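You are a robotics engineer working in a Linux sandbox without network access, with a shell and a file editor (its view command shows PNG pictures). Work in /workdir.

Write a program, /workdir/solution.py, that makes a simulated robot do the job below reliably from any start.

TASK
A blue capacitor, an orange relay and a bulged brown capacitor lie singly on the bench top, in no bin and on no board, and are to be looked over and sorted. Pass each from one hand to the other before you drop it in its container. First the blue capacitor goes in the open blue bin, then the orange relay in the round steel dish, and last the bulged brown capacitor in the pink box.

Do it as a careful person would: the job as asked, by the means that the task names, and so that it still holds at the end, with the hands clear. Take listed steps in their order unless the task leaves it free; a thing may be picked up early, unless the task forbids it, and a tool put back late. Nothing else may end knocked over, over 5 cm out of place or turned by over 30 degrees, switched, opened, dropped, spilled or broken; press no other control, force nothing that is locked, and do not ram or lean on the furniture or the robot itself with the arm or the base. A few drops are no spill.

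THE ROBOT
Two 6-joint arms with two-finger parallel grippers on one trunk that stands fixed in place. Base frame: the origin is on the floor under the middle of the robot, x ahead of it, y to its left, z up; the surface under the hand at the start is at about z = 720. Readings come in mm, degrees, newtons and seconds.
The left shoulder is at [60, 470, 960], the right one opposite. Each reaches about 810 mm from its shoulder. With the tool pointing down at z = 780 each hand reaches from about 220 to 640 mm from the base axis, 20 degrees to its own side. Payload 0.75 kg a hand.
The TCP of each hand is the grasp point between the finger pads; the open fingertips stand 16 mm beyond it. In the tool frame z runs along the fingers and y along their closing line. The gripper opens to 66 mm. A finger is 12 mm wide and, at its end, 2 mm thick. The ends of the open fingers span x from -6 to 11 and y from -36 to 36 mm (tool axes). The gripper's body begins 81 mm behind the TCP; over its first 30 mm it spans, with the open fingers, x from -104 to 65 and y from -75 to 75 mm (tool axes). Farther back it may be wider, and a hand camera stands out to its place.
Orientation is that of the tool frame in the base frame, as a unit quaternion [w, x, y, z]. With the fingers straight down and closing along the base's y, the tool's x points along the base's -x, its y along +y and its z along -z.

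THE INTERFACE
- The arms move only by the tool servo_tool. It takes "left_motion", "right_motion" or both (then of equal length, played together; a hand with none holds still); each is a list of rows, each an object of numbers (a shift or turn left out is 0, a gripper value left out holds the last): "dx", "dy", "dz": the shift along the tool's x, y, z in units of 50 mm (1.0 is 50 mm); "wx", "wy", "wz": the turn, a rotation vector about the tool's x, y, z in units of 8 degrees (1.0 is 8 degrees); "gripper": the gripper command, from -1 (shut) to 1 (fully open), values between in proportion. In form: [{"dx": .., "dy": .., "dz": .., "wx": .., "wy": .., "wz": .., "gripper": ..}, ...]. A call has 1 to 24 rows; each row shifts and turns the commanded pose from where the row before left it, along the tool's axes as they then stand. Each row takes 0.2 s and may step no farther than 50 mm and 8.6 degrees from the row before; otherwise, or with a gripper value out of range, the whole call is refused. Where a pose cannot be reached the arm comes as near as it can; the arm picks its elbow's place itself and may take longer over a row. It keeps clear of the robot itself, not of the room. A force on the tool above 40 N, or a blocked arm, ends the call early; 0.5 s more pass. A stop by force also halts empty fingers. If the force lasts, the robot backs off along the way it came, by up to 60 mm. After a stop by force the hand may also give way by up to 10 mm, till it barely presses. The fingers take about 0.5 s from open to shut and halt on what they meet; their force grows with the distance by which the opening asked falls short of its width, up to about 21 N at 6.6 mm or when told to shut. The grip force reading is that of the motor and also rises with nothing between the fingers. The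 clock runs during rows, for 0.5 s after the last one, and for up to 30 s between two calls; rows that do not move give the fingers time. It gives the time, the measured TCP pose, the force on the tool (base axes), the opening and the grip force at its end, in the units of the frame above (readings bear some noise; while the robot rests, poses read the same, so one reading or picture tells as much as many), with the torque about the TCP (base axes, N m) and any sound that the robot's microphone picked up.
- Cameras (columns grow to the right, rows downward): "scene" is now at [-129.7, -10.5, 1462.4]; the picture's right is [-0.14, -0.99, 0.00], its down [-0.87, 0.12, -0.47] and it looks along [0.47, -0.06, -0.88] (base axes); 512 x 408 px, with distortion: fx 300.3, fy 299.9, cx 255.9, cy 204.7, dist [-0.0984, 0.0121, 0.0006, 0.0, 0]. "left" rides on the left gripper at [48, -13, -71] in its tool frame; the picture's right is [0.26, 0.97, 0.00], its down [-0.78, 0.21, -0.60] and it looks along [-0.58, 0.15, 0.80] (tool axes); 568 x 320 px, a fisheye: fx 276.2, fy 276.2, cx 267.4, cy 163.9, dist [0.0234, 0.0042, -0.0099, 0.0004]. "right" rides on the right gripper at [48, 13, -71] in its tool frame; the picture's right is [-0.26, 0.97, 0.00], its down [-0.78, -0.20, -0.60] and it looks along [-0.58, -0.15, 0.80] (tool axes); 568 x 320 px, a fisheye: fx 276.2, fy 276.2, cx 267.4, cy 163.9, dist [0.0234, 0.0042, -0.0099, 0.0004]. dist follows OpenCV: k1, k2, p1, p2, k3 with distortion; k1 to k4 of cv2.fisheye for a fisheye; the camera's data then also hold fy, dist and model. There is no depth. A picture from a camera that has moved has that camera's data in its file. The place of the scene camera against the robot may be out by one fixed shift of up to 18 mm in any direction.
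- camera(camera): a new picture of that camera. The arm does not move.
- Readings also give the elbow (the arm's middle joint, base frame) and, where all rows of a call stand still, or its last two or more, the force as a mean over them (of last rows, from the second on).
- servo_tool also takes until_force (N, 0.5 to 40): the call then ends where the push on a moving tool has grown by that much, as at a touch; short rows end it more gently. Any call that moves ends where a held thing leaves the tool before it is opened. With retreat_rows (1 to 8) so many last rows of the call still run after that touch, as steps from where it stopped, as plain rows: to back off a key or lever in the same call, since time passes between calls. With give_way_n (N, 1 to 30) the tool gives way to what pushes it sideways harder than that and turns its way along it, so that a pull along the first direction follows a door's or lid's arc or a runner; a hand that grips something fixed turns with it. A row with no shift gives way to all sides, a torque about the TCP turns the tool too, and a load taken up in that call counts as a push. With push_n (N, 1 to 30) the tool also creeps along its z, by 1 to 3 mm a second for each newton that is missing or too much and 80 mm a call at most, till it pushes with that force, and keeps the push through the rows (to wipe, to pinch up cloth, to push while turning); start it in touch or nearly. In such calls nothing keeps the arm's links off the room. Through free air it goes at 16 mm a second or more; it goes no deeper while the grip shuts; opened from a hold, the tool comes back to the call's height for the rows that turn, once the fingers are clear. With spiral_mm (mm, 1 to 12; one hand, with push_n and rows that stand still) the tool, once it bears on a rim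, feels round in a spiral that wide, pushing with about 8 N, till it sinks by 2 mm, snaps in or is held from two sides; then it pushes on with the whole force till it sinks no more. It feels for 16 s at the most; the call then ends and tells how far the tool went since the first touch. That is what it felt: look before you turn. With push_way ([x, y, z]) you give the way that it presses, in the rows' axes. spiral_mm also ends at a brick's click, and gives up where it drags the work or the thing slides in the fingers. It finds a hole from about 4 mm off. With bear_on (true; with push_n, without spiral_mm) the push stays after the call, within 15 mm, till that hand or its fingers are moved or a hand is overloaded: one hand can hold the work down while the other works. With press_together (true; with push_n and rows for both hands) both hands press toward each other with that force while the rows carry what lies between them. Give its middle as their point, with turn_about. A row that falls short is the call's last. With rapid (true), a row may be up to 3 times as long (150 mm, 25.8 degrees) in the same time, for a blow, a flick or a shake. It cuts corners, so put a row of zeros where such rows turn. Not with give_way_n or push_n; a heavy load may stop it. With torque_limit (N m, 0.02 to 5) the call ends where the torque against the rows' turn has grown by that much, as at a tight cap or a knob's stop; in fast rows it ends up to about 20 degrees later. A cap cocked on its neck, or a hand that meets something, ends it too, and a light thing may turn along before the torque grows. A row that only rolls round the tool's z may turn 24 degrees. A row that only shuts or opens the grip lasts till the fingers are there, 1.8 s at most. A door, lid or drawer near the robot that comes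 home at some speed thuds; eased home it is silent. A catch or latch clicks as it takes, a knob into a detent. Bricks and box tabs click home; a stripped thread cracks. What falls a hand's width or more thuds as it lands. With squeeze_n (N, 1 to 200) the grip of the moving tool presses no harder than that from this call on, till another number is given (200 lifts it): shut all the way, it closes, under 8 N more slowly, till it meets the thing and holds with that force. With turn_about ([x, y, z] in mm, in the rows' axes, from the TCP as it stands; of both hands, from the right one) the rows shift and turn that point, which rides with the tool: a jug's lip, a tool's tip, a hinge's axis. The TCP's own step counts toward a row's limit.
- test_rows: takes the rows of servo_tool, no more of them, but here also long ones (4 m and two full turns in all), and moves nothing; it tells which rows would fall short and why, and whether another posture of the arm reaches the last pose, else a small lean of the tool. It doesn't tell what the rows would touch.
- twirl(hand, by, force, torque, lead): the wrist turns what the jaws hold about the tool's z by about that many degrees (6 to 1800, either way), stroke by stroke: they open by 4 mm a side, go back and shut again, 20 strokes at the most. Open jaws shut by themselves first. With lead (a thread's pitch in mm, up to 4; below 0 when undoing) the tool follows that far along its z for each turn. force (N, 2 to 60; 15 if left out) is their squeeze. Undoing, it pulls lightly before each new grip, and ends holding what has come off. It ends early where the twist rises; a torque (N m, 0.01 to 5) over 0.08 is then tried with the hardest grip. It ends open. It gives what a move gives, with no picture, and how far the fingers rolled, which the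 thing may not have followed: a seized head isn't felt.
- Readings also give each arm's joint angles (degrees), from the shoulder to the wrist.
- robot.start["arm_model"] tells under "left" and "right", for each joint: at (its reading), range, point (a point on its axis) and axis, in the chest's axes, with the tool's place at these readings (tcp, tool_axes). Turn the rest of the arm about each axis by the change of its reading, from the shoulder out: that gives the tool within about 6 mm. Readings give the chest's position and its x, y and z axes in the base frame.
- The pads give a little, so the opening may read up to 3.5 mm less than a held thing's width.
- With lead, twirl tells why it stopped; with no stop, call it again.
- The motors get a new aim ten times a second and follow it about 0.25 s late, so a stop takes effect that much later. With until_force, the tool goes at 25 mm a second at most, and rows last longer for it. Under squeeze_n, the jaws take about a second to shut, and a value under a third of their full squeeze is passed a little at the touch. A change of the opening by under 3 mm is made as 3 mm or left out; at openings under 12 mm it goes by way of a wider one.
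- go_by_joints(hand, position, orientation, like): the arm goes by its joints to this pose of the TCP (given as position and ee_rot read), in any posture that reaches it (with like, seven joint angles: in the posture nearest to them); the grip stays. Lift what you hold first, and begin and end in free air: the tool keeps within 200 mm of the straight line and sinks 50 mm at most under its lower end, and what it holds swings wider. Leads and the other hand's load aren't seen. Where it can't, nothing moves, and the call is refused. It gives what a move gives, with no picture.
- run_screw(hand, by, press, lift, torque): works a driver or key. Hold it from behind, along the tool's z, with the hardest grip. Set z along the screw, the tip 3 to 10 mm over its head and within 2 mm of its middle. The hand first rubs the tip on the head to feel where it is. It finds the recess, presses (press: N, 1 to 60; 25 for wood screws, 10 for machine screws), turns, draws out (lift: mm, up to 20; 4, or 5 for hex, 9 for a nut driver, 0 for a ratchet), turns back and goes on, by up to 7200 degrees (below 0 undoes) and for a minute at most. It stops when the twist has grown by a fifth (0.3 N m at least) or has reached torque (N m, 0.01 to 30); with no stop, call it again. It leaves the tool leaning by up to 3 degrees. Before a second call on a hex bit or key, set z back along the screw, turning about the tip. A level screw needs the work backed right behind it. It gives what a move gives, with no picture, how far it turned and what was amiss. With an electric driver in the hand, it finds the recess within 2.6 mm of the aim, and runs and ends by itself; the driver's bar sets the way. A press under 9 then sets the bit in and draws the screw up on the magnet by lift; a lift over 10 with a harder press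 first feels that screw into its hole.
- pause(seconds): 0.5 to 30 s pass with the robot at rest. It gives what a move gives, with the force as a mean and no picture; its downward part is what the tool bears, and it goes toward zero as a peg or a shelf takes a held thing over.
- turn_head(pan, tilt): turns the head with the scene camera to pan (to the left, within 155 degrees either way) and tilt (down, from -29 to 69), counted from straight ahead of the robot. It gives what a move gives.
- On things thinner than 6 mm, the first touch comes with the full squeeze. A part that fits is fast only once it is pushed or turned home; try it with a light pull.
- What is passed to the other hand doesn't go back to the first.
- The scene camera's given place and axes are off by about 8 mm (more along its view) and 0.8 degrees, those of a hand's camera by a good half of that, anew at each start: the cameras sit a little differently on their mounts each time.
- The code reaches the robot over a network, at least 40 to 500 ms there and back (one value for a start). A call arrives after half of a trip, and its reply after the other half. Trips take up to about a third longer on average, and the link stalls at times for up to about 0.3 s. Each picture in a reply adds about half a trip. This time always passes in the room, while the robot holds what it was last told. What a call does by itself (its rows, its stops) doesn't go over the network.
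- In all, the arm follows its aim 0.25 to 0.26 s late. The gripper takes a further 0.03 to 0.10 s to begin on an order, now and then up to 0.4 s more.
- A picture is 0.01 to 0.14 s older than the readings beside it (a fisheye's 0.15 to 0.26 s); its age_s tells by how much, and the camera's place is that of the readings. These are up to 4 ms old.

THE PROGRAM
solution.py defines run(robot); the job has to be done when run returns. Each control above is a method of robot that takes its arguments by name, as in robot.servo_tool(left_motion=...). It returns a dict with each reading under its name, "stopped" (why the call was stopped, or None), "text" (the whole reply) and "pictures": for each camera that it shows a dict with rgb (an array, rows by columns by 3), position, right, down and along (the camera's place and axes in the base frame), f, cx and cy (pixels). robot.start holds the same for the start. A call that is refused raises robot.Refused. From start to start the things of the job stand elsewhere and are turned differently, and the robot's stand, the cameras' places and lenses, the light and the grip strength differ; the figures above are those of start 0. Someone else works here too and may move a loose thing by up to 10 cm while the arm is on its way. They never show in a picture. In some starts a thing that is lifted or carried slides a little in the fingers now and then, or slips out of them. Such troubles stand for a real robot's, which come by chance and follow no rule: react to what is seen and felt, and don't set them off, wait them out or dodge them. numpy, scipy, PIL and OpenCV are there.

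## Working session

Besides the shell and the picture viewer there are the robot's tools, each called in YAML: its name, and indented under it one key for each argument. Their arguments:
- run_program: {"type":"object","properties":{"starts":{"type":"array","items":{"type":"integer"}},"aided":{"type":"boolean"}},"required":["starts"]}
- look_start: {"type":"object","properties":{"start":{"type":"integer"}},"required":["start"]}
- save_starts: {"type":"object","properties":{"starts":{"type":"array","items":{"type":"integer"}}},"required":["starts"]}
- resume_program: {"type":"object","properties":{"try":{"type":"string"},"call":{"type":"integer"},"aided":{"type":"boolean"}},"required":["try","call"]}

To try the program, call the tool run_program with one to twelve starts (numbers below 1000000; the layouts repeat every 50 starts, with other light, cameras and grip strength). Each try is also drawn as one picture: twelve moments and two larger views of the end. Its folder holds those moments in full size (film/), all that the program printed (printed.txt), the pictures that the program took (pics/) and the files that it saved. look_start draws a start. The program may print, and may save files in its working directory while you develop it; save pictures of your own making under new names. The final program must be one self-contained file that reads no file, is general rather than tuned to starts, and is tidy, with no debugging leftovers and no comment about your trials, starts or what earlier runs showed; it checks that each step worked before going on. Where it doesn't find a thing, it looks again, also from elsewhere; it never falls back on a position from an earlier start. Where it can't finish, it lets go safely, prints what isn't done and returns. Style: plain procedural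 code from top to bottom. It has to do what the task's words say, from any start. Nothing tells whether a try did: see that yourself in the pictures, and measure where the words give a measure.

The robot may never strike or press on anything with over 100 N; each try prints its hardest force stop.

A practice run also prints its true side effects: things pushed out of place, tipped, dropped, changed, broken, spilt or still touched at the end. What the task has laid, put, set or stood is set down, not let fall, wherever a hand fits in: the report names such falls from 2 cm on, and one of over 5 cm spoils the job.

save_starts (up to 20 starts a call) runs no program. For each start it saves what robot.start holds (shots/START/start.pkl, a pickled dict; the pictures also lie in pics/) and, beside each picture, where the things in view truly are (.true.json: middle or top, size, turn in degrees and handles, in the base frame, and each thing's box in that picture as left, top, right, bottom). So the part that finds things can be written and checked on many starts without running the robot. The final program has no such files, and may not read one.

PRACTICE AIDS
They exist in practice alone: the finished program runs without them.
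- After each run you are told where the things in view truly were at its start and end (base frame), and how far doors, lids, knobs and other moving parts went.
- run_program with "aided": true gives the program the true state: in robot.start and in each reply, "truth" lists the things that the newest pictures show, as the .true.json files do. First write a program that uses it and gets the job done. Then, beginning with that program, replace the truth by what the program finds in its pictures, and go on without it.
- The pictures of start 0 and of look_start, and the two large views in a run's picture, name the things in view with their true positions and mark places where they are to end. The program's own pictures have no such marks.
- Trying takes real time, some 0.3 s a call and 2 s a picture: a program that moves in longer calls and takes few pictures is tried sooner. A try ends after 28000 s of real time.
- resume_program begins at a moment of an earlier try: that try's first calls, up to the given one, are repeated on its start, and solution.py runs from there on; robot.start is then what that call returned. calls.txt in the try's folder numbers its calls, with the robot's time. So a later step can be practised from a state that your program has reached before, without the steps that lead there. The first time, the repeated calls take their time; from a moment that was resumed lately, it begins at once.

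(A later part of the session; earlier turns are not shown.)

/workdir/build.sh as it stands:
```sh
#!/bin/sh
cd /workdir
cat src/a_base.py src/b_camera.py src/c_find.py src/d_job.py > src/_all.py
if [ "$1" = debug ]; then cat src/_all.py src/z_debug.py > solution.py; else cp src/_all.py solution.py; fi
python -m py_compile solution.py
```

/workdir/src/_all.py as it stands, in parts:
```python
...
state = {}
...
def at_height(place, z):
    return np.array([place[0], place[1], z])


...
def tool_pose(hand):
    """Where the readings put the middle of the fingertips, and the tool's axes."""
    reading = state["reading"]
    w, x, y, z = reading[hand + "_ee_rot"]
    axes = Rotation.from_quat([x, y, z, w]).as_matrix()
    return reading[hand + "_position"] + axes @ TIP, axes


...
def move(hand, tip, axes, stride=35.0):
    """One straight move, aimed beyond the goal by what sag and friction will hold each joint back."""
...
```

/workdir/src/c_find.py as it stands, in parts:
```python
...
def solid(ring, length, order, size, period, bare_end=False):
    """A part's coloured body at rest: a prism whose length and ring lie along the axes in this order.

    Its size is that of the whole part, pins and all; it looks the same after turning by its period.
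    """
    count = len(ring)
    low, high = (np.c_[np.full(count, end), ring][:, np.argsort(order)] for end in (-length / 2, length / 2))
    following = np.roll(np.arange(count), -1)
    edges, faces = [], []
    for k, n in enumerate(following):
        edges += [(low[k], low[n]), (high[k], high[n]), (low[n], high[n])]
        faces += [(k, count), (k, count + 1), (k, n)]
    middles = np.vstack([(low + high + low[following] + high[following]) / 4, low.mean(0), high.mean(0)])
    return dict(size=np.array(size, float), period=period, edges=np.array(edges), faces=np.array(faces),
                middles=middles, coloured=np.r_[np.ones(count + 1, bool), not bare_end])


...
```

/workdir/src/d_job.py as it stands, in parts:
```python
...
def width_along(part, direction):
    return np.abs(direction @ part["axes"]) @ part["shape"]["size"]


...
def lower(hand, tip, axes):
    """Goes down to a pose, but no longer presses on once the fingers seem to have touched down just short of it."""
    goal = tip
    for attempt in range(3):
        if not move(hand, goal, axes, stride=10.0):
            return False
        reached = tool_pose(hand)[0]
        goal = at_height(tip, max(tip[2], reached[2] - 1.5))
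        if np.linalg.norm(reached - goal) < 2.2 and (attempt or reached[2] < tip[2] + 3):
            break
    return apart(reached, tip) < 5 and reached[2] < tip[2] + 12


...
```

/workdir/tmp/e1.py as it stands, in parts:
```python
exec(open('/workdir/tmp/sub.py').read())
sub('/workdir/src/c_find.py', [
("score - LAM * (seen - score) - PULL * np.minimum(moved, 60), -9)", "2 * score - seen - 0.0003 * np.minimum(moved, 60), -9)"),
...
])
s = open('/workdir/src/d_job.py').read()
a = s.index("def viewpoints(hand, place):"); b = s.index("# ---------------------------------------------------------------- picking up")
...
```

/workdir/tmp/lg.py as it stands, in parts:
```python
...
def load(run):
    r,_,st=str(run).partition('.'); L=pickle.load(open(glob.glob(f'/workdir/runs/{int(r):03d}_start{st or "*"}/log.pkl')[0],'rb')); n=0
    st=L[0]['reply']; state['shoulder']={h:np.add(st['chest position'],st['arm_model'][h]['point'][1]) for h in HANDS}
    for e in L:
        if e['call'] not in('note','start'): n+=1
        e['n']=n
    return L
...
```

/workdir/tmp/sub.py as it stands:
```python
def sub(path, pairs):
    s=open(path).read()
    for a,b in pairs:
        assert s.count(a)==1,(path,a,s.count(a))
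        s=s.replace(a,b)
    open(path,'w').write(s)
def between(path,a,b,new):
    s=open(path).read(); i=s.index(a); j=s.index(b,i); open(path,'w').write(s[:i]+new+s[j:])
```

View /workdir/tmp/b1.png

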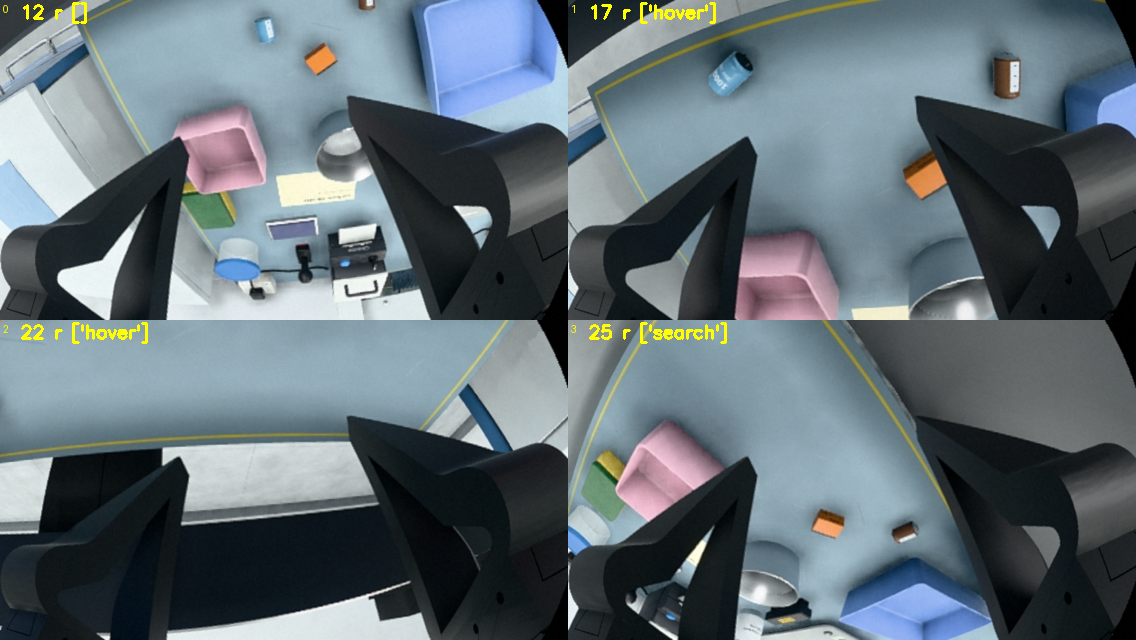

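View /workdir/tmp/b.png

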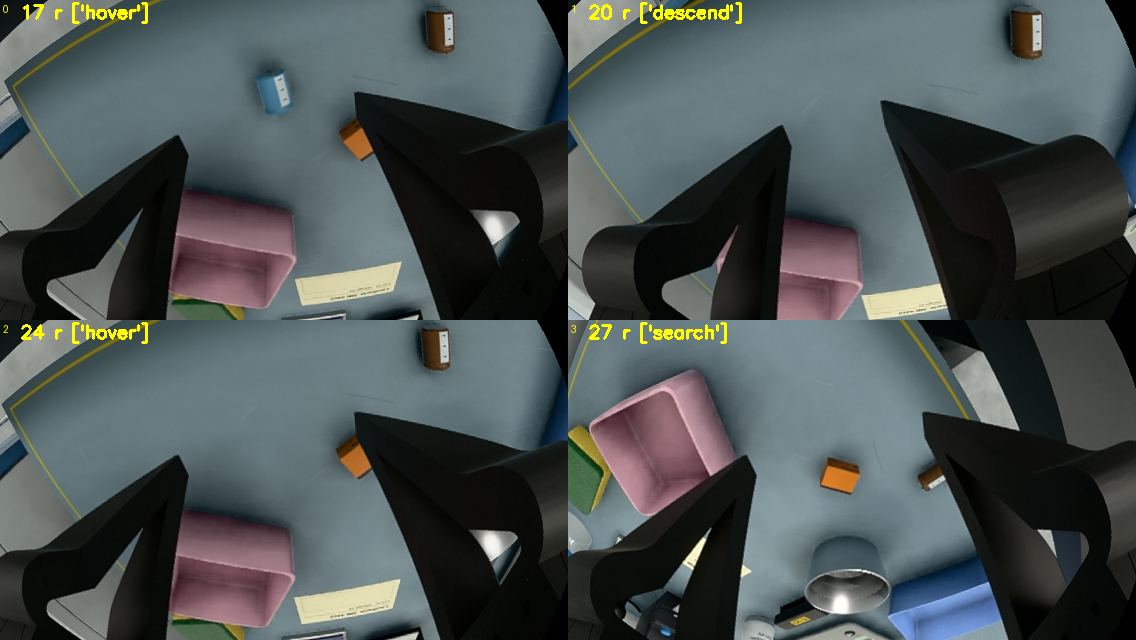

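```bash
cd /workdir; cat > solution.py <<'EOF'
def run(robot):
    last = None
    for k in range(30):
        r = robot.camera(camera="right")
        t = [x for x in r.get("truth", []) if x["name"] == "blue capacitor" and x.get("centre", [0, 999])[1] < 300]
        now = [(x["centre"], x.get("turn_deg", x.get("turn"))) for x in t]
        if k == 0 and t: print(t[0])
        if now != last: print(r.get("t"), now)
        last = now
EOF
```

```text
(no output)
```

resume_program:
  try: "019_start23"
  call: 16
  aided: true

```text
start 23: the program ran to its end; ended at 55 s after 30 calls; force stops 0; side effects: capacitor on the floor; picture: runs/020_start23/film.png
truly, at the start (base frame, mm): blue capacitor middle [276.0, -110.0, 729.0], turned -90.0 degrees; blue parts bin middle [307.0, 164.0, 745.0], turned -76.0 degrees; orange relay middle [320.0, -56.0, 727.0], turned -60.0 degrees; steel dish middle [436.0, -34.0, 745.0], turned 14.0 degrees; bulged brown capacitor middle [256.0, 0.0, 729.0], turned -90.0 degrees; pink antistatic box middle [414.0, -199.0, 745.0], turned -87.0 degrees; flux remover spray button middle [620.0, 85.0, 862.0], slid to -0.0 (shut 0.0, open 3.0); parts scale tare button middle [504.0, 185.0, 739.0], slid to -0.0 (shut 0.0, open 2.0); job card middle [540.0, -80.0, 720.0], turned -93.0 degrees; board brush middle [510.0, 80.0, 736.0], turned 0.0 degrees; sponge middle [530.0, -260.0, 736.0]; flux remover can middle [620.0, 85.0, 785.0], turned -90.0 degrees; blue ink pad middle [640.0, -135.0, 726.0], turned -90.0 degrees; parts scale middle [590.0, 240.0, 729.0], turned -90.0 degrees; print button middle [700.0, -43.0, 784.0], slid to -0.0 (shut 0.0, open 3.0)
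truly, at the end (base frame, mm): blue capacitor middle [118.0, -226.0, 9.0], turned -138.0 degrees; blue parts bin middle [307.0, 164.0, 745.0], turned -76.0 degrees; orange relay middle [320.0, -56.0, 727.0], turned -60.0 degrees; steel dish middle [436.0, -34.0, 745.0], turned 14.0 degrees; bulged brown capacitor middle [256.0, 0.0, 729.0], turned -90.0 degrees; pink antistatic box middle [414.0, -199.0, 745.0], turned -87.0 degrees; job card middle [540.0, -80.0, 720.0], turned -93.0 degrees; sponge middle [530.0, -260.0, 736.0]; board brush middle [510.0, 80.0, 736.0], turned 0.0 degrees; parts scale tare button middle [504.0, 185.0, 739.0], slid to -0.0 (shut 0.0, open 2.0); red control board middle [525.0, 560.0, 727.0], turned -90.0 degrees; parts scale middle [590.0, 240.0, 729.0], turned -90.0 degrees; blue ink pad middle [640.0, -135.0, 726.0], turned -90.0 degrees; green start button middle [647.0, 390.0, 752.0], slid to -0.0 (shut 0.0, open 3.0); flux remover can middle [620.0, 85.0, 785.0], turned -90.0 degrees; flux remover spray button middle [620.0, 85.0, 862.0], slid to -0.0 (shut 0.0, open 3.0)
truly, parts that move: flux remover spray button slides from 0 (shut) to 3 (open) mm: -0 at the start, -0 to -0 on the way, -0 at the end; parts scale tare button slides from 0 (shut) to 2 (open) mm: -0 at the start, -0 to -0 on the way, -0 at the end; print button slides from 0 (shut) to 3 (open) mm: -0 at the start, -0 to -0 on the way, -0 at the end; green start button slides from 0 (shut) to 3 (open) mm: -0 at the start, -0 to -0 on the way, -0 at the end; top cabinet drawer slides from 0 (shut) to 420 (open) mm: 0 at the start, 0 to 0 on the way, 0 at the end; label printer switch turns from 0 (shut) to 60 (open) degrees: 0 at the start, 0 to 0 on the way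, 0 at the end; board tester switch turns from 0 (shut) to 60 (open) degrees: 0 at the start, 0 to 0 on the way, 0 at the end
{'name': 'blue capacitor', 'centre': [179.0, -187.0, 718.0], 'size': [18.0, 18.0, 28.0], 'yaw': 173.0, 'tilt': 53, 'foot_top_z': [700.0, 736.0]}
None [([179.0, -187.0, 718.0], None)]
None [([163.0, -198.0, 30.0], None)]
None [([142.0, -205.0, 9.0], None)]
None [([124.0, -221.0, 9.0], None)]
None [([118.0, -226.0, 9.0], None)]
```

resume_program:
  try: "019_start27"
  call: 17
  aided: true

```text
start 27: the program ran to its end; ended at 41 s after 30 calls; force stops 0; side effects: none; picture: runs/021_start27/film.png
truly, at the start (base frame, mm): blue capacitor middle [276.0, -110.0, 729.0], turned -90.0 degrees; blue parts bin middle [311.0, 217.0, 745.0], turned -15.0 degrees; orange relay middle [320.0, -56.0, 727.0], turned -60.0 degrees; steel dish middle [394.0, 43.0, 745.0], turned 96.0 degrees; bulged brown capacitor middle [256.0, 0.0, 729.0], turned -90.0 degrees; pink antistatic box middle [402.0, -186.0, 745.0], turned 151.0 degrees; parts scale tare button middle [504.0, 185.0, 739.0], slid to -0.0 (shut 0.0, open 2.0); sponge middle [530.0, -260.0, 736.0]; flux remover spray button middle [620.0, 85.0, 862.0], slid to -0.0 (shut 0.0, open 3.0); board brush middle [510.0, 80.0, 736.0], turned 0.0 degrees; job card middle [540.0, -80.0, 720.0], turned -93.0 degrees; flux remover can middle [620.0, 85.0, 785.0], turned -90.0 degrees; parts scale middle [590.0, 240.0, 729.0], turned -90.0 degrees; blue ink pad middle [640.0, -135.0, 726.0], turned -90.0 degrees; tub lid middle [700.0, -260.0, 776.0], turned -90.0 degrees; print button middle [700.0, -43.0, 784.0], slid to -0.0 (shut 0.0, open 3.0)
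truly, at the end (base frame, mm): blue capacitor middle [276.0, -110.0, 729.0], turned -90.0 degrees; blue parts bin middle [311.0, 217.0, 745.0], turned -15.0 degrees; orange relay middle [320.0, -56.0, 727.0], turned -60.0 degrees; steel dish middle [394.0, 43.0, 745.0], turned 96.0 degrees; bulged brown capacitor middle [256.0, 0.0, 729.0], turned -90.0 degrees; pink antistatic box middle [402.0, -186.0, 745.0], turned 151.0 degrees; job card middle [540.0, -80.0, 720.0], turned -93.0 degrees; sponge middle [530.0, -260.0, 736.0]; board brush middle [510.0, 80.0, 736.0], turned 0.0 degrees; parts scale tare button middle [504.0, 185.0, 739.0], slid to -0.0 (shut 0.0, open 2.0); blue capacitor middle [537.0, 535.0, 742.0], turned -90.0 degrees; red control board middle [525.0, 560.0, 727.0], turned -90.0 degrees; parts scale middle [590.0, 240.0, 729.0], turned -90.0 degrees; blue ink pad middle [640.0, -135.0, 726.0], turned -90.0 degrees; green start button middle [647.0, 390.0, 752.0], slid to -0.0 (shut 0.0, open 3.0); flux remover can middle [620.0, 85.0, 785.0], turned -90.0 degrees
truly, parts that move: parts scale tare button slides from 0 (shut) to 2 (open) mm: -0 at the start, -0 to -0 on the way, -0 at the end; flux remover spray button slides from 0 (shut) to 3 (open) mm: -0 at the start, -0 to -0 on the way, -0 at the end; print button slides from 0 (shut) to 3 (open) mm: -0 at the start, -0 to -0 on the way, -0 at the end; green start button slides from 0 (shut) to 3 (open) mm: -0 at the start, -0 to -0 on the way, -0 at the end; top cabinet drawer slides from 0 (shut) to 420 (open) mm: 0 at the start, 0 to 0 on the way, 0 at the end; board tester switch turns from 0 (shut) to 60 (open) degrees: 0 at the start, 0 to 0 on the way, 0 at the end; label printer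 switch turns from 0 (shut) to 60 (open) degrees: 0 at the start, 0 to 0 on the way, 0 at the end
{'name': 'blue capacitor', 'centre': [276.0, -110.0, 729.0], 'size': [18.0, 18.0, 28.0], 'yaw': -90.0, 'tilt': 90, 'foot_top_z': [718.0, 740.0]}
None [([276.0, -110.0, 729.0], None)]
```

```bash
cd /workdir; ./build.sh debug; python tmp/lg.py 19.22 80 104 "steel dish" | cut -c1-220; python tmp/lg.py 19.20 38 60 "none" | cut -c1-150; python tmp/lg.py 17.18 108 116 "none" | cut -c1-250
```

```text
80 r 2 [375.7 -72.2 874.5] o65.5 [-12  -6   7] ['reach_in', 'settle'] 
81 look right ['reach_in']
      find_held ['orange relay'] [352.6  18.9 866.6] y64 [24 29 15] s1.00 m0.5 L0.00
82 r 3 [354.8 -28.5 869.2] o65.5 [-10 -10   7] ['reach_in', 'settle'] 
83 r 2 [353.4 -27.2 865.4] o65.5 [ 2 -1  4] ['reach_in', 'settle'] 
84 look right ['reach_in']
      find_held ['orange relay'] [354.4  22.9 870. ] y38 [24 29 15] s0.83 m0.6 L0.00
85 r 2 [353.6   1.  870.9] o65.5 [-8 -8  6] ['reach_in', 'settle'] 
86 look right ['reach_in']
      find_held ['orange relay'] [355.5  23.3 872.2] y46 [24 29 15] s0.86 m0.5 L0.00
87 r 4 [355.6  34.9 870.2] o65.5 [ -9 -13   7] ['reach_in', 'settle'] 
      reach_in ['right', 'orange relay'] [355.5  23.3 872.2] y46 [24 29 15] s0.86 m0.5 L0.00
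88 r grip [356.9  34.5 869.6] o30.4 [-10 -11   7] ['sort_part', 'hand_over'] 
89 l grip [375.8  17.8 874.2] o65.5 [-2  2  4] ['sort_part', 'hand_over'] 
90 l 4 [343.7  88.3 886.9] o65.5 [  6  -9 -11] ['sort_part', 'hand_over'] 
      hand_over ['left', 'orange relay'] True
91 l 22 [298.6 370.3 938. ] o65.5 [12 -4  2] ['locate', 'park'] 
92 l 1 [299.1 370.4 938.1] o65.5 [-6  4 -4] ['locate', 'park'] 
93 r 23 [450.9 -23.  867.5] o28.1 [-8 -7  0] ['put_in', 'locate'] stopped in row 21 (right hand): the force on the tool passed its limit at 40 N (the readings are from after the stop); the commanded pose is now the measu
      move ['right'] False
94 look right ['locate']
      find_container ['steel dish'] [472.  -26.8] y0 0.77 d15
      locate ['steel dish'] True
95 r 5 [472.1 -30.9 790.8] o28.1 [12 11  2] ['sort_part', 'put_in'] 
96 look right ['put_in']
      find_container ['steel dish'] [467.1 -22. ] y0 0.45 d20
97 r 2 [465.6 -24.6 794.2] o28.1 [-22 -25   1] ['put_in', 'settle'] 
98 r 2 [465.3 -23.6 789.2] o28.1 [6 5 5] ['put_in', 'settle'] 
99 r 2 [463.2 -24.5 785.9] o28.1 [1 1 4] ['put_in', 'settle'] 
100 r 7 [470.1 -18.  730.3] o28.1 [-18 -20   6] ['release', 'lower'] 
      lower ['right'] True
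101 r grip [470.5 -17.1 729.6] o36.3 [-4 -3  4] ['put_in', 'release'] 
102 r 7 [460.4 -30.  816.3] o36.3 [20 23 -5] ['put_in', 'release'] 
103 r grip [459.6 -31.2 816. ] o65.9 [22 24 -4] ['put_in', 'release'] 
      release ['right', 'orange relay'] True
      put_in ['right', 'orange relay', 'steel dish'] True
104 r 2 [452.5 -39.1 858.1] o65.9 [-15 -18  -2] ['sort_part', 'search'] 
38 l grip [406.9  49.6 887.4] o16.4 [-10   7   5] ['sort_part', 'hand_over'] 
39 l grip [407.4  49.4 886.1] o66.0 [-9  5  6] ['sort_part', 'hand_over'] 
40 l 4 [407.  128.9 901.6] o66.0 [ 11  -7 -10] ['sort_part', 'hand_over'] 
41 l 3 [371.4 147.7 873.9] o66.0 [ 3 -2  4] ['reach_in', 'settle'] 
42 look left ['reach_in']
      find_held ['blue capacitor'] [410.9  68.1 888.2] y-94 [28 18 18] s0.86 m1.7 L0.00
43 l 3 [411.4 114.2 889.4] o66.0 [-10   6   5] ['reach_in', 'settle'] 
44 look left ['reach_in']
      find_held ['blue capacitor'] [411.7  49.4 890.7] y-97 [28 18 18] s0.72 m0.9 L0.00
45 l 3 [412.4  69.9 890.3] o66.0 [-11   8   6] ['reach_in', 'settle'] 
46 look left ['reach_in']
      find_held ['blue capacitor'] None
      reach_in ['left', 'blue capacitor'] None
47 l 4 [410.1 147.3 905.9] o66.0 [ 12  -6 -10] ['sort_part', 'hand_over'] 
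48 l 3 [372.5 149.  873.9] o66.0 [3 0 6] ['reach_in', 'settle'] 
49 look left ['reach_in']
      find_held ['blue capacitor'] [411.7  62.8 887.7] y-93 [28 18 18] s0.71 m1.4 L0.00
50 l 3 [412.3 109.6 888.9] o66.0 [-11   5   5] ['reach_in', 'settle'] 
51 look left ['reach_in']
      find_held ['blue capacitor'] [409.9  54.  888.4] y-111 [28 18 18] s0.77 m0.8 L0.00
52 l 3 [409.4  75.2 887.5] o66.0 [-10   8   5] ['reach_in', 'settle'] 
53 look left ['reach_in']
      find_held ['blue capacitor'] [406.6  61.6 885.6] y-107 [28 18 18] s0.65 m1.1 L0.00
54 l 4 [406.4  50.2 882.8] o66.0 [-10   8   7] ['reach_in', 'settle'] 
      reach_in ['left', 'blue capacitor'] [406.6  61.6 885.6] y-107 [28 18 18] s0.65 m1.1 L0.00
55 l grip [405.9  49.2 882.6] o16.4 [-10   8   6] ['sort_part', 'hand_over'] 
56 r grip [373.   59.1 869.3] o66.0 [-7 -7  6] ['sort_part', 'hand_over'] 
57 r 4 [373.7 -18.8 882.5] o66.0 [ 10  10 -10] ['sort_part', 'hand_over'] 
      hand_over ['right', 'blue capacitor'] True
58 r 16 [ 298.  -370.5  939.8] o66.0 [12  4  2] ['locate', 'park'] 
59 r 1 [ 298.4 -370.9  939.8] o66.0 [-5 -4  1] ['locate', 'park'] 
60 l 17 [299.9 179.3 879.2] o16.2 [ 11 -12  -2] ['put_in', 'locate'] 
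108 l 2 [305.9  59.3 739. ] o36.0 [-7 10  5] ['descend', 'settle'] 
109 look left ['descend']
110 l 4 [310.   58.3 724. ] o37.9 [-14  20  19] ['descend', 'lower'] 
111 l 2 [310.   57.8 724. ] o38.6 [-14  16  23] ['descend', 'lower'] 
112 l 2 [310.2  57.5 724.1] o38.9 [-18  19  25] ['descend', 'lower'] 
      lower ['left'] True
      descend ['left', 'brown capacitor'] True
113 l grip [312.3  59.1 724.2] o33.6 [-1  3  2] ['sort_part', 'pick'] stopped in row 1 (left hand): the force on the tool passed its limit at 48 N (the readings are from after the stop); the commanded pose is now the measured one
114 l grip [311.1  59.8 724.3] o16.6 [-2  2  2] ['sort_part', 'pick'] 
115 l 7 [313.6  57.7 819.4] o16.6 [  1   0 -10] ['sort_part', 'pick'] 
      pick ['left', 'brown capacitor'] y4 t-6 w18+18 room14
116 r 22 [ 336.7 -147.7  942.7] o66.0 [ 3 -1  5] ['sort_part', 'hand_over'] 
```

```bash
cd /workdir; python tmp/lg.py 19.20 17 38 "blue capacitor" | cut -c1-150; cat > tmp/touch.py <<'EOF'
exec(open('/workdir/tmp/lg.py').read().split("if __name__")[0])
import os
for r in sys.argv[1].split(','):
  for d in sorted(glob.glob(f'/workdir/runs/{int(r):03d}_start*')):
    st=d.split('start')[1]; L=load(f'{r}.{st}'); row=[]; 
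    S=[e for e in L if e['call']=='servo_tool']
    for i,e in enumerate(S[:-1]):
        if 'lower' in e['stack'] and 'descend' in e['stack'] and 'lower' not in S[i+1]['stack']:
            h=list(e['args'])[0].split('_')[0]; j=i
            while 'lower' in S[j]['stack']: j-=1
            state['reading']=e['reply']; z=tool_pose(h)[0][2]
            row.append(f"n{i-j} z{z:.0f} do{e['reply'][h+'_opening']-S[j]['reply'][h+'_opening']:.1f} fz{e['reply'][h+'_wrist_force'][2]:.0f}>{S[i+1]['reply'][h+'_wrist_force'][2]:.0f}")
    print(r,st,' | '.join(row))
EOF
python tmp/touch.py 17,18,19
```

```text
17 look right ['hover']
      find_part ['blue capacitor'] [327.6 -62.5 729. ] y5 [28 18 18] s0.97 m0.6 L0.00
      choose_grasp ['right', 'blue capacitor'] y95 t0 w28+18 room20
      hover ['right', 'blue capacitor'] y95 t0 w28+18 room20
18 r grip [330.5 -78.  797.3] o46.0 [2 3 5] ['sort_part', 'pick'] 
19 r 3 [330.8 -71.9 772.9] o46.0 [ -9 -13   3] ['descend', 'settle'] 
20 look right ['descend']
      find_part ['blue capacitor'] [326.9 -60.9 729. ] y2 [28 18 18] s0.98 m0.7 L0.00
21 r 4 [327.4 -64.6 743. ] o46.0 [ -7 -12   5] ['descend', 'settle'] 
22 look right ['descend']
      find_part ['blue capacitor'] [326.  -60.1 729. ] y6 [28 18 18] s0.78 m1.0 L0.00
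23 r 4 [327.9 -58.2 723.8] o46.0 [ -9 -14   4] ['descend', 'lower'] 
24 r 3 [324.8 -62.1 720.7] o46.0 [10 16 -7] ['descend', 'lower'] 
25 r 2 [326.  -58.7 724.5] o46.0 [-3 -4 -6] ['descend', 'lower'] 
      lower ['right'] True
      descend ['right', 'blue capacitor'] True
26 r grip [326.3 -58.  726.1] o27.3 [ 0 -1 -1] ['sort_part', 'pick'] 
27 r 7 [324.9 -60.4 819.6] o27.3 [-1 -2 -8] ['sort_part', 'pick'] 
      pick ['right', 'blue capacitor'] y95 t0 w28+18 room20
28 l 20 [375.1 207.5 941.9] o66.0 [2 3 7] ['sort_part', 'hand_over'] 
29 r 17 [374.7  61.1 897.4] o27.3 [ 11  10 -10] ['sort_part', 'hand_over'] 
30 r 3 [374.8  60.6 874.1] o27.3 [3 3 5] ['hand_over', 'settle'] 
31 l 4 [374.3 148.  876.3] o66.0 [-8  5  8] ['reach_in', 'settle'] 
32 look left ['reach_in']
      find_held ['blue capacitor'] [413.   65.8 891.3] y-127 [28 18 18] s0.80 m1.5 L0.00
33 l 3 [412.9 113.  889.4] o66.0 [-10   5   5] ['reach_in', 'settle'] 
34 look left ['reach_in']
      find_held ['blue capacitor'] [411.5  55.2 891.9] y-120 [28 18 18] s0.79 m0.9 L0.00
35 l 3 [410.5  75.  892.5] o66.0 [-9  6  5] ['reach_in', 'settle'] 
36 look left ['reach_in']
      find_held ['blue capacitor'] [407.7  61.2 889.2] y-110 [28 18 18] s0.65 m1.2 L0.00
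37 l 4 [407.8  50.4 887.9] o66.0 [-10   9   5] ['reach_in', 'settle'] 
      reach_in ['left', 'blue capacitor'] [407.7  61.2 889.2] y-110 [28 18 18] s0.65 m1.2 L0.00
38 l grip [406.9  49.6 887.4] o16.4 [-10   7   5] ['sort_part', 'hand_over'] 
17 11 n2 z723 do0.4 fz-6>-2 | n2 z727 do0.0 fz4>4 | n3 z726 do-0.8 fz8>13
17 12 n1 z723 do0.0 fz7>6 | n1 z725 do0.0 fz7>7 | n1 z726 do-0.4 fz9>8
17 14 n1 z722 do0.0 fz5>5 | n3 z726 do0.0 fz-7>0 | n1 z723 do-1.0 fz10>8
17 15 
17 16 n1 z721 do0.0 fz7>6 | n1 z723 do0.0 fz6>6 | n1 z722 do-0.4 fz7>7
17 17 n1 z724 do0.0 fz6>5 | n1 z731 do0.0 fz5>4 | n1 z724 do0.0 fz6>4
17 18 n1 z724 do0.0 fz6>4 | n1 z724 do0.0 fz6>6 | n3 z724 do2.9 fz25>2
17 19 n1 z724 do0.0 fz7>4 | n1 z729 do0.0 fz5>6 | n1 z722 do0.0 fz6>6
18 12 n1 z724 do0.0 fz6>5 | n1 z727 do0.0 fz7>6 | n1 z726 do-0.4 fz8>7
18 15 n1 z724 do0.0 fz6>6 | n1 z723 do0.0 fz5>6 | n1 z724 do0.0 fz6>5
18 16 n1 z722 do0.0 fz6>6 | n1 z725 do0.0 fz6>5 | n1 z723 do0.0 fz6>4
18 17 n3 z725 do0.0 fz-9>-3 | n1 z726 do0.0 fz5>5 | n3 z721 do0.0 fz-4>1
18 18 n1 z723 do-0.5 fz8>8 | n2 z725 do1.7 fz12>13 | n1 z725 do0.5 fz9>8
18 19 n1 z723 do0.0 fz6>7 | n1 z725 do0.0 fz4>4 | n1 z725 do0.0 fz4>4
19 20 n3 z724 do0.0 fz-6>-1 | n2 z723 do0.0 fz4>6 | n1 z724 do0.0 fz6>6
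19 21 n1 z723 do0.0 fz6>4 | n1 z724 do0.0 fz5>3 | n1 z723 do0.0 fz5>4
19 22 n1 z724 do0.0 fz7>6 | n1 z727 do0.0 fz8>8 | n1 z723 do0.0 fz6>5
19 23 
19 24 n1 z725 do-1.0 fz11>7 | n1 z723 do0.0 fz3>6 | n1 z723 do0.0 fz5>5
19 25 n1 z724 do0.0 fz5>5 | n1 z723 do0.0 fz6>4 | n3 z723 do0.0 fz-6>-1
19 26 n1 z724 do0.0 fz6>4 | n1 z724 do0.0 fz5>5 | n1 z723 do0.0 fz6>5
19 27 
19 28 n1 z723 do0.0 fz7>5 | n1 z726 do-0.1 fz8>6 | n3 z727 do0.2 fz9>8
19 29 n2 z722 do0.0 fz-9>-4 | n3 z718 do0.0 fz-7>-1 | n1 z723 do0.0 fz6>6
```

```bash
cd /workdir; cat > tmp/e2.py <<'EOF'
exec(open('/workdir/tmp/sub.py').read())
sub('/workdir/src/c_find.py', [
('''    return dict(size=np.array(size, float), period=period, edges=np.array(edges), faces=np.array(faces),
                middles=middles, coloured=np.r_[np.ones(count + 1, bool), not bare_end])
''', '''    corners = np.vstack([low, high])
    return dict(size=np.array(size, float), corners=corners * size / np.ptp(corners, axis=0), period=period,
                edges=np.array(edges), faces=np.array(faces), middles=middles,
                coloured=np.r_[np.ones(count + 1, bool), not bare_end])
'''),
])
sub('/workdir/src/d_job.py', [
('''    return np.abs(direction @ part["axes"]) @ part["shape"]["size"]''', '''    return np.ptp(part["shape"]["corners"] @ (direction @ part["axes"]))'''),
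('''        reached = tool_pose(hand)[0]
        goal = at_height(tip, max(tip[2], reached[2] - 1.5))
''', '''        reached = tool_pose(hand)[0]
        if state["reading"][hand + "_wrist_force"][2] > 14:
            move(hand, at_height(tip, reached[2] + 1), axes)
            break
        goal = at_height(tip, max(tip[2], reached[2] - 1.5))
'''),
('''"""Goes down to a pose, but no longer presses on once the fingers seem to have touched down just short of it."""''',
 '''"""Goes down to a pose, but eases off if the fingers touch down just short of it."""'''),
])
EOF
python tmp/e2.py; ./build.sh debug
```

```text
(no output)
```

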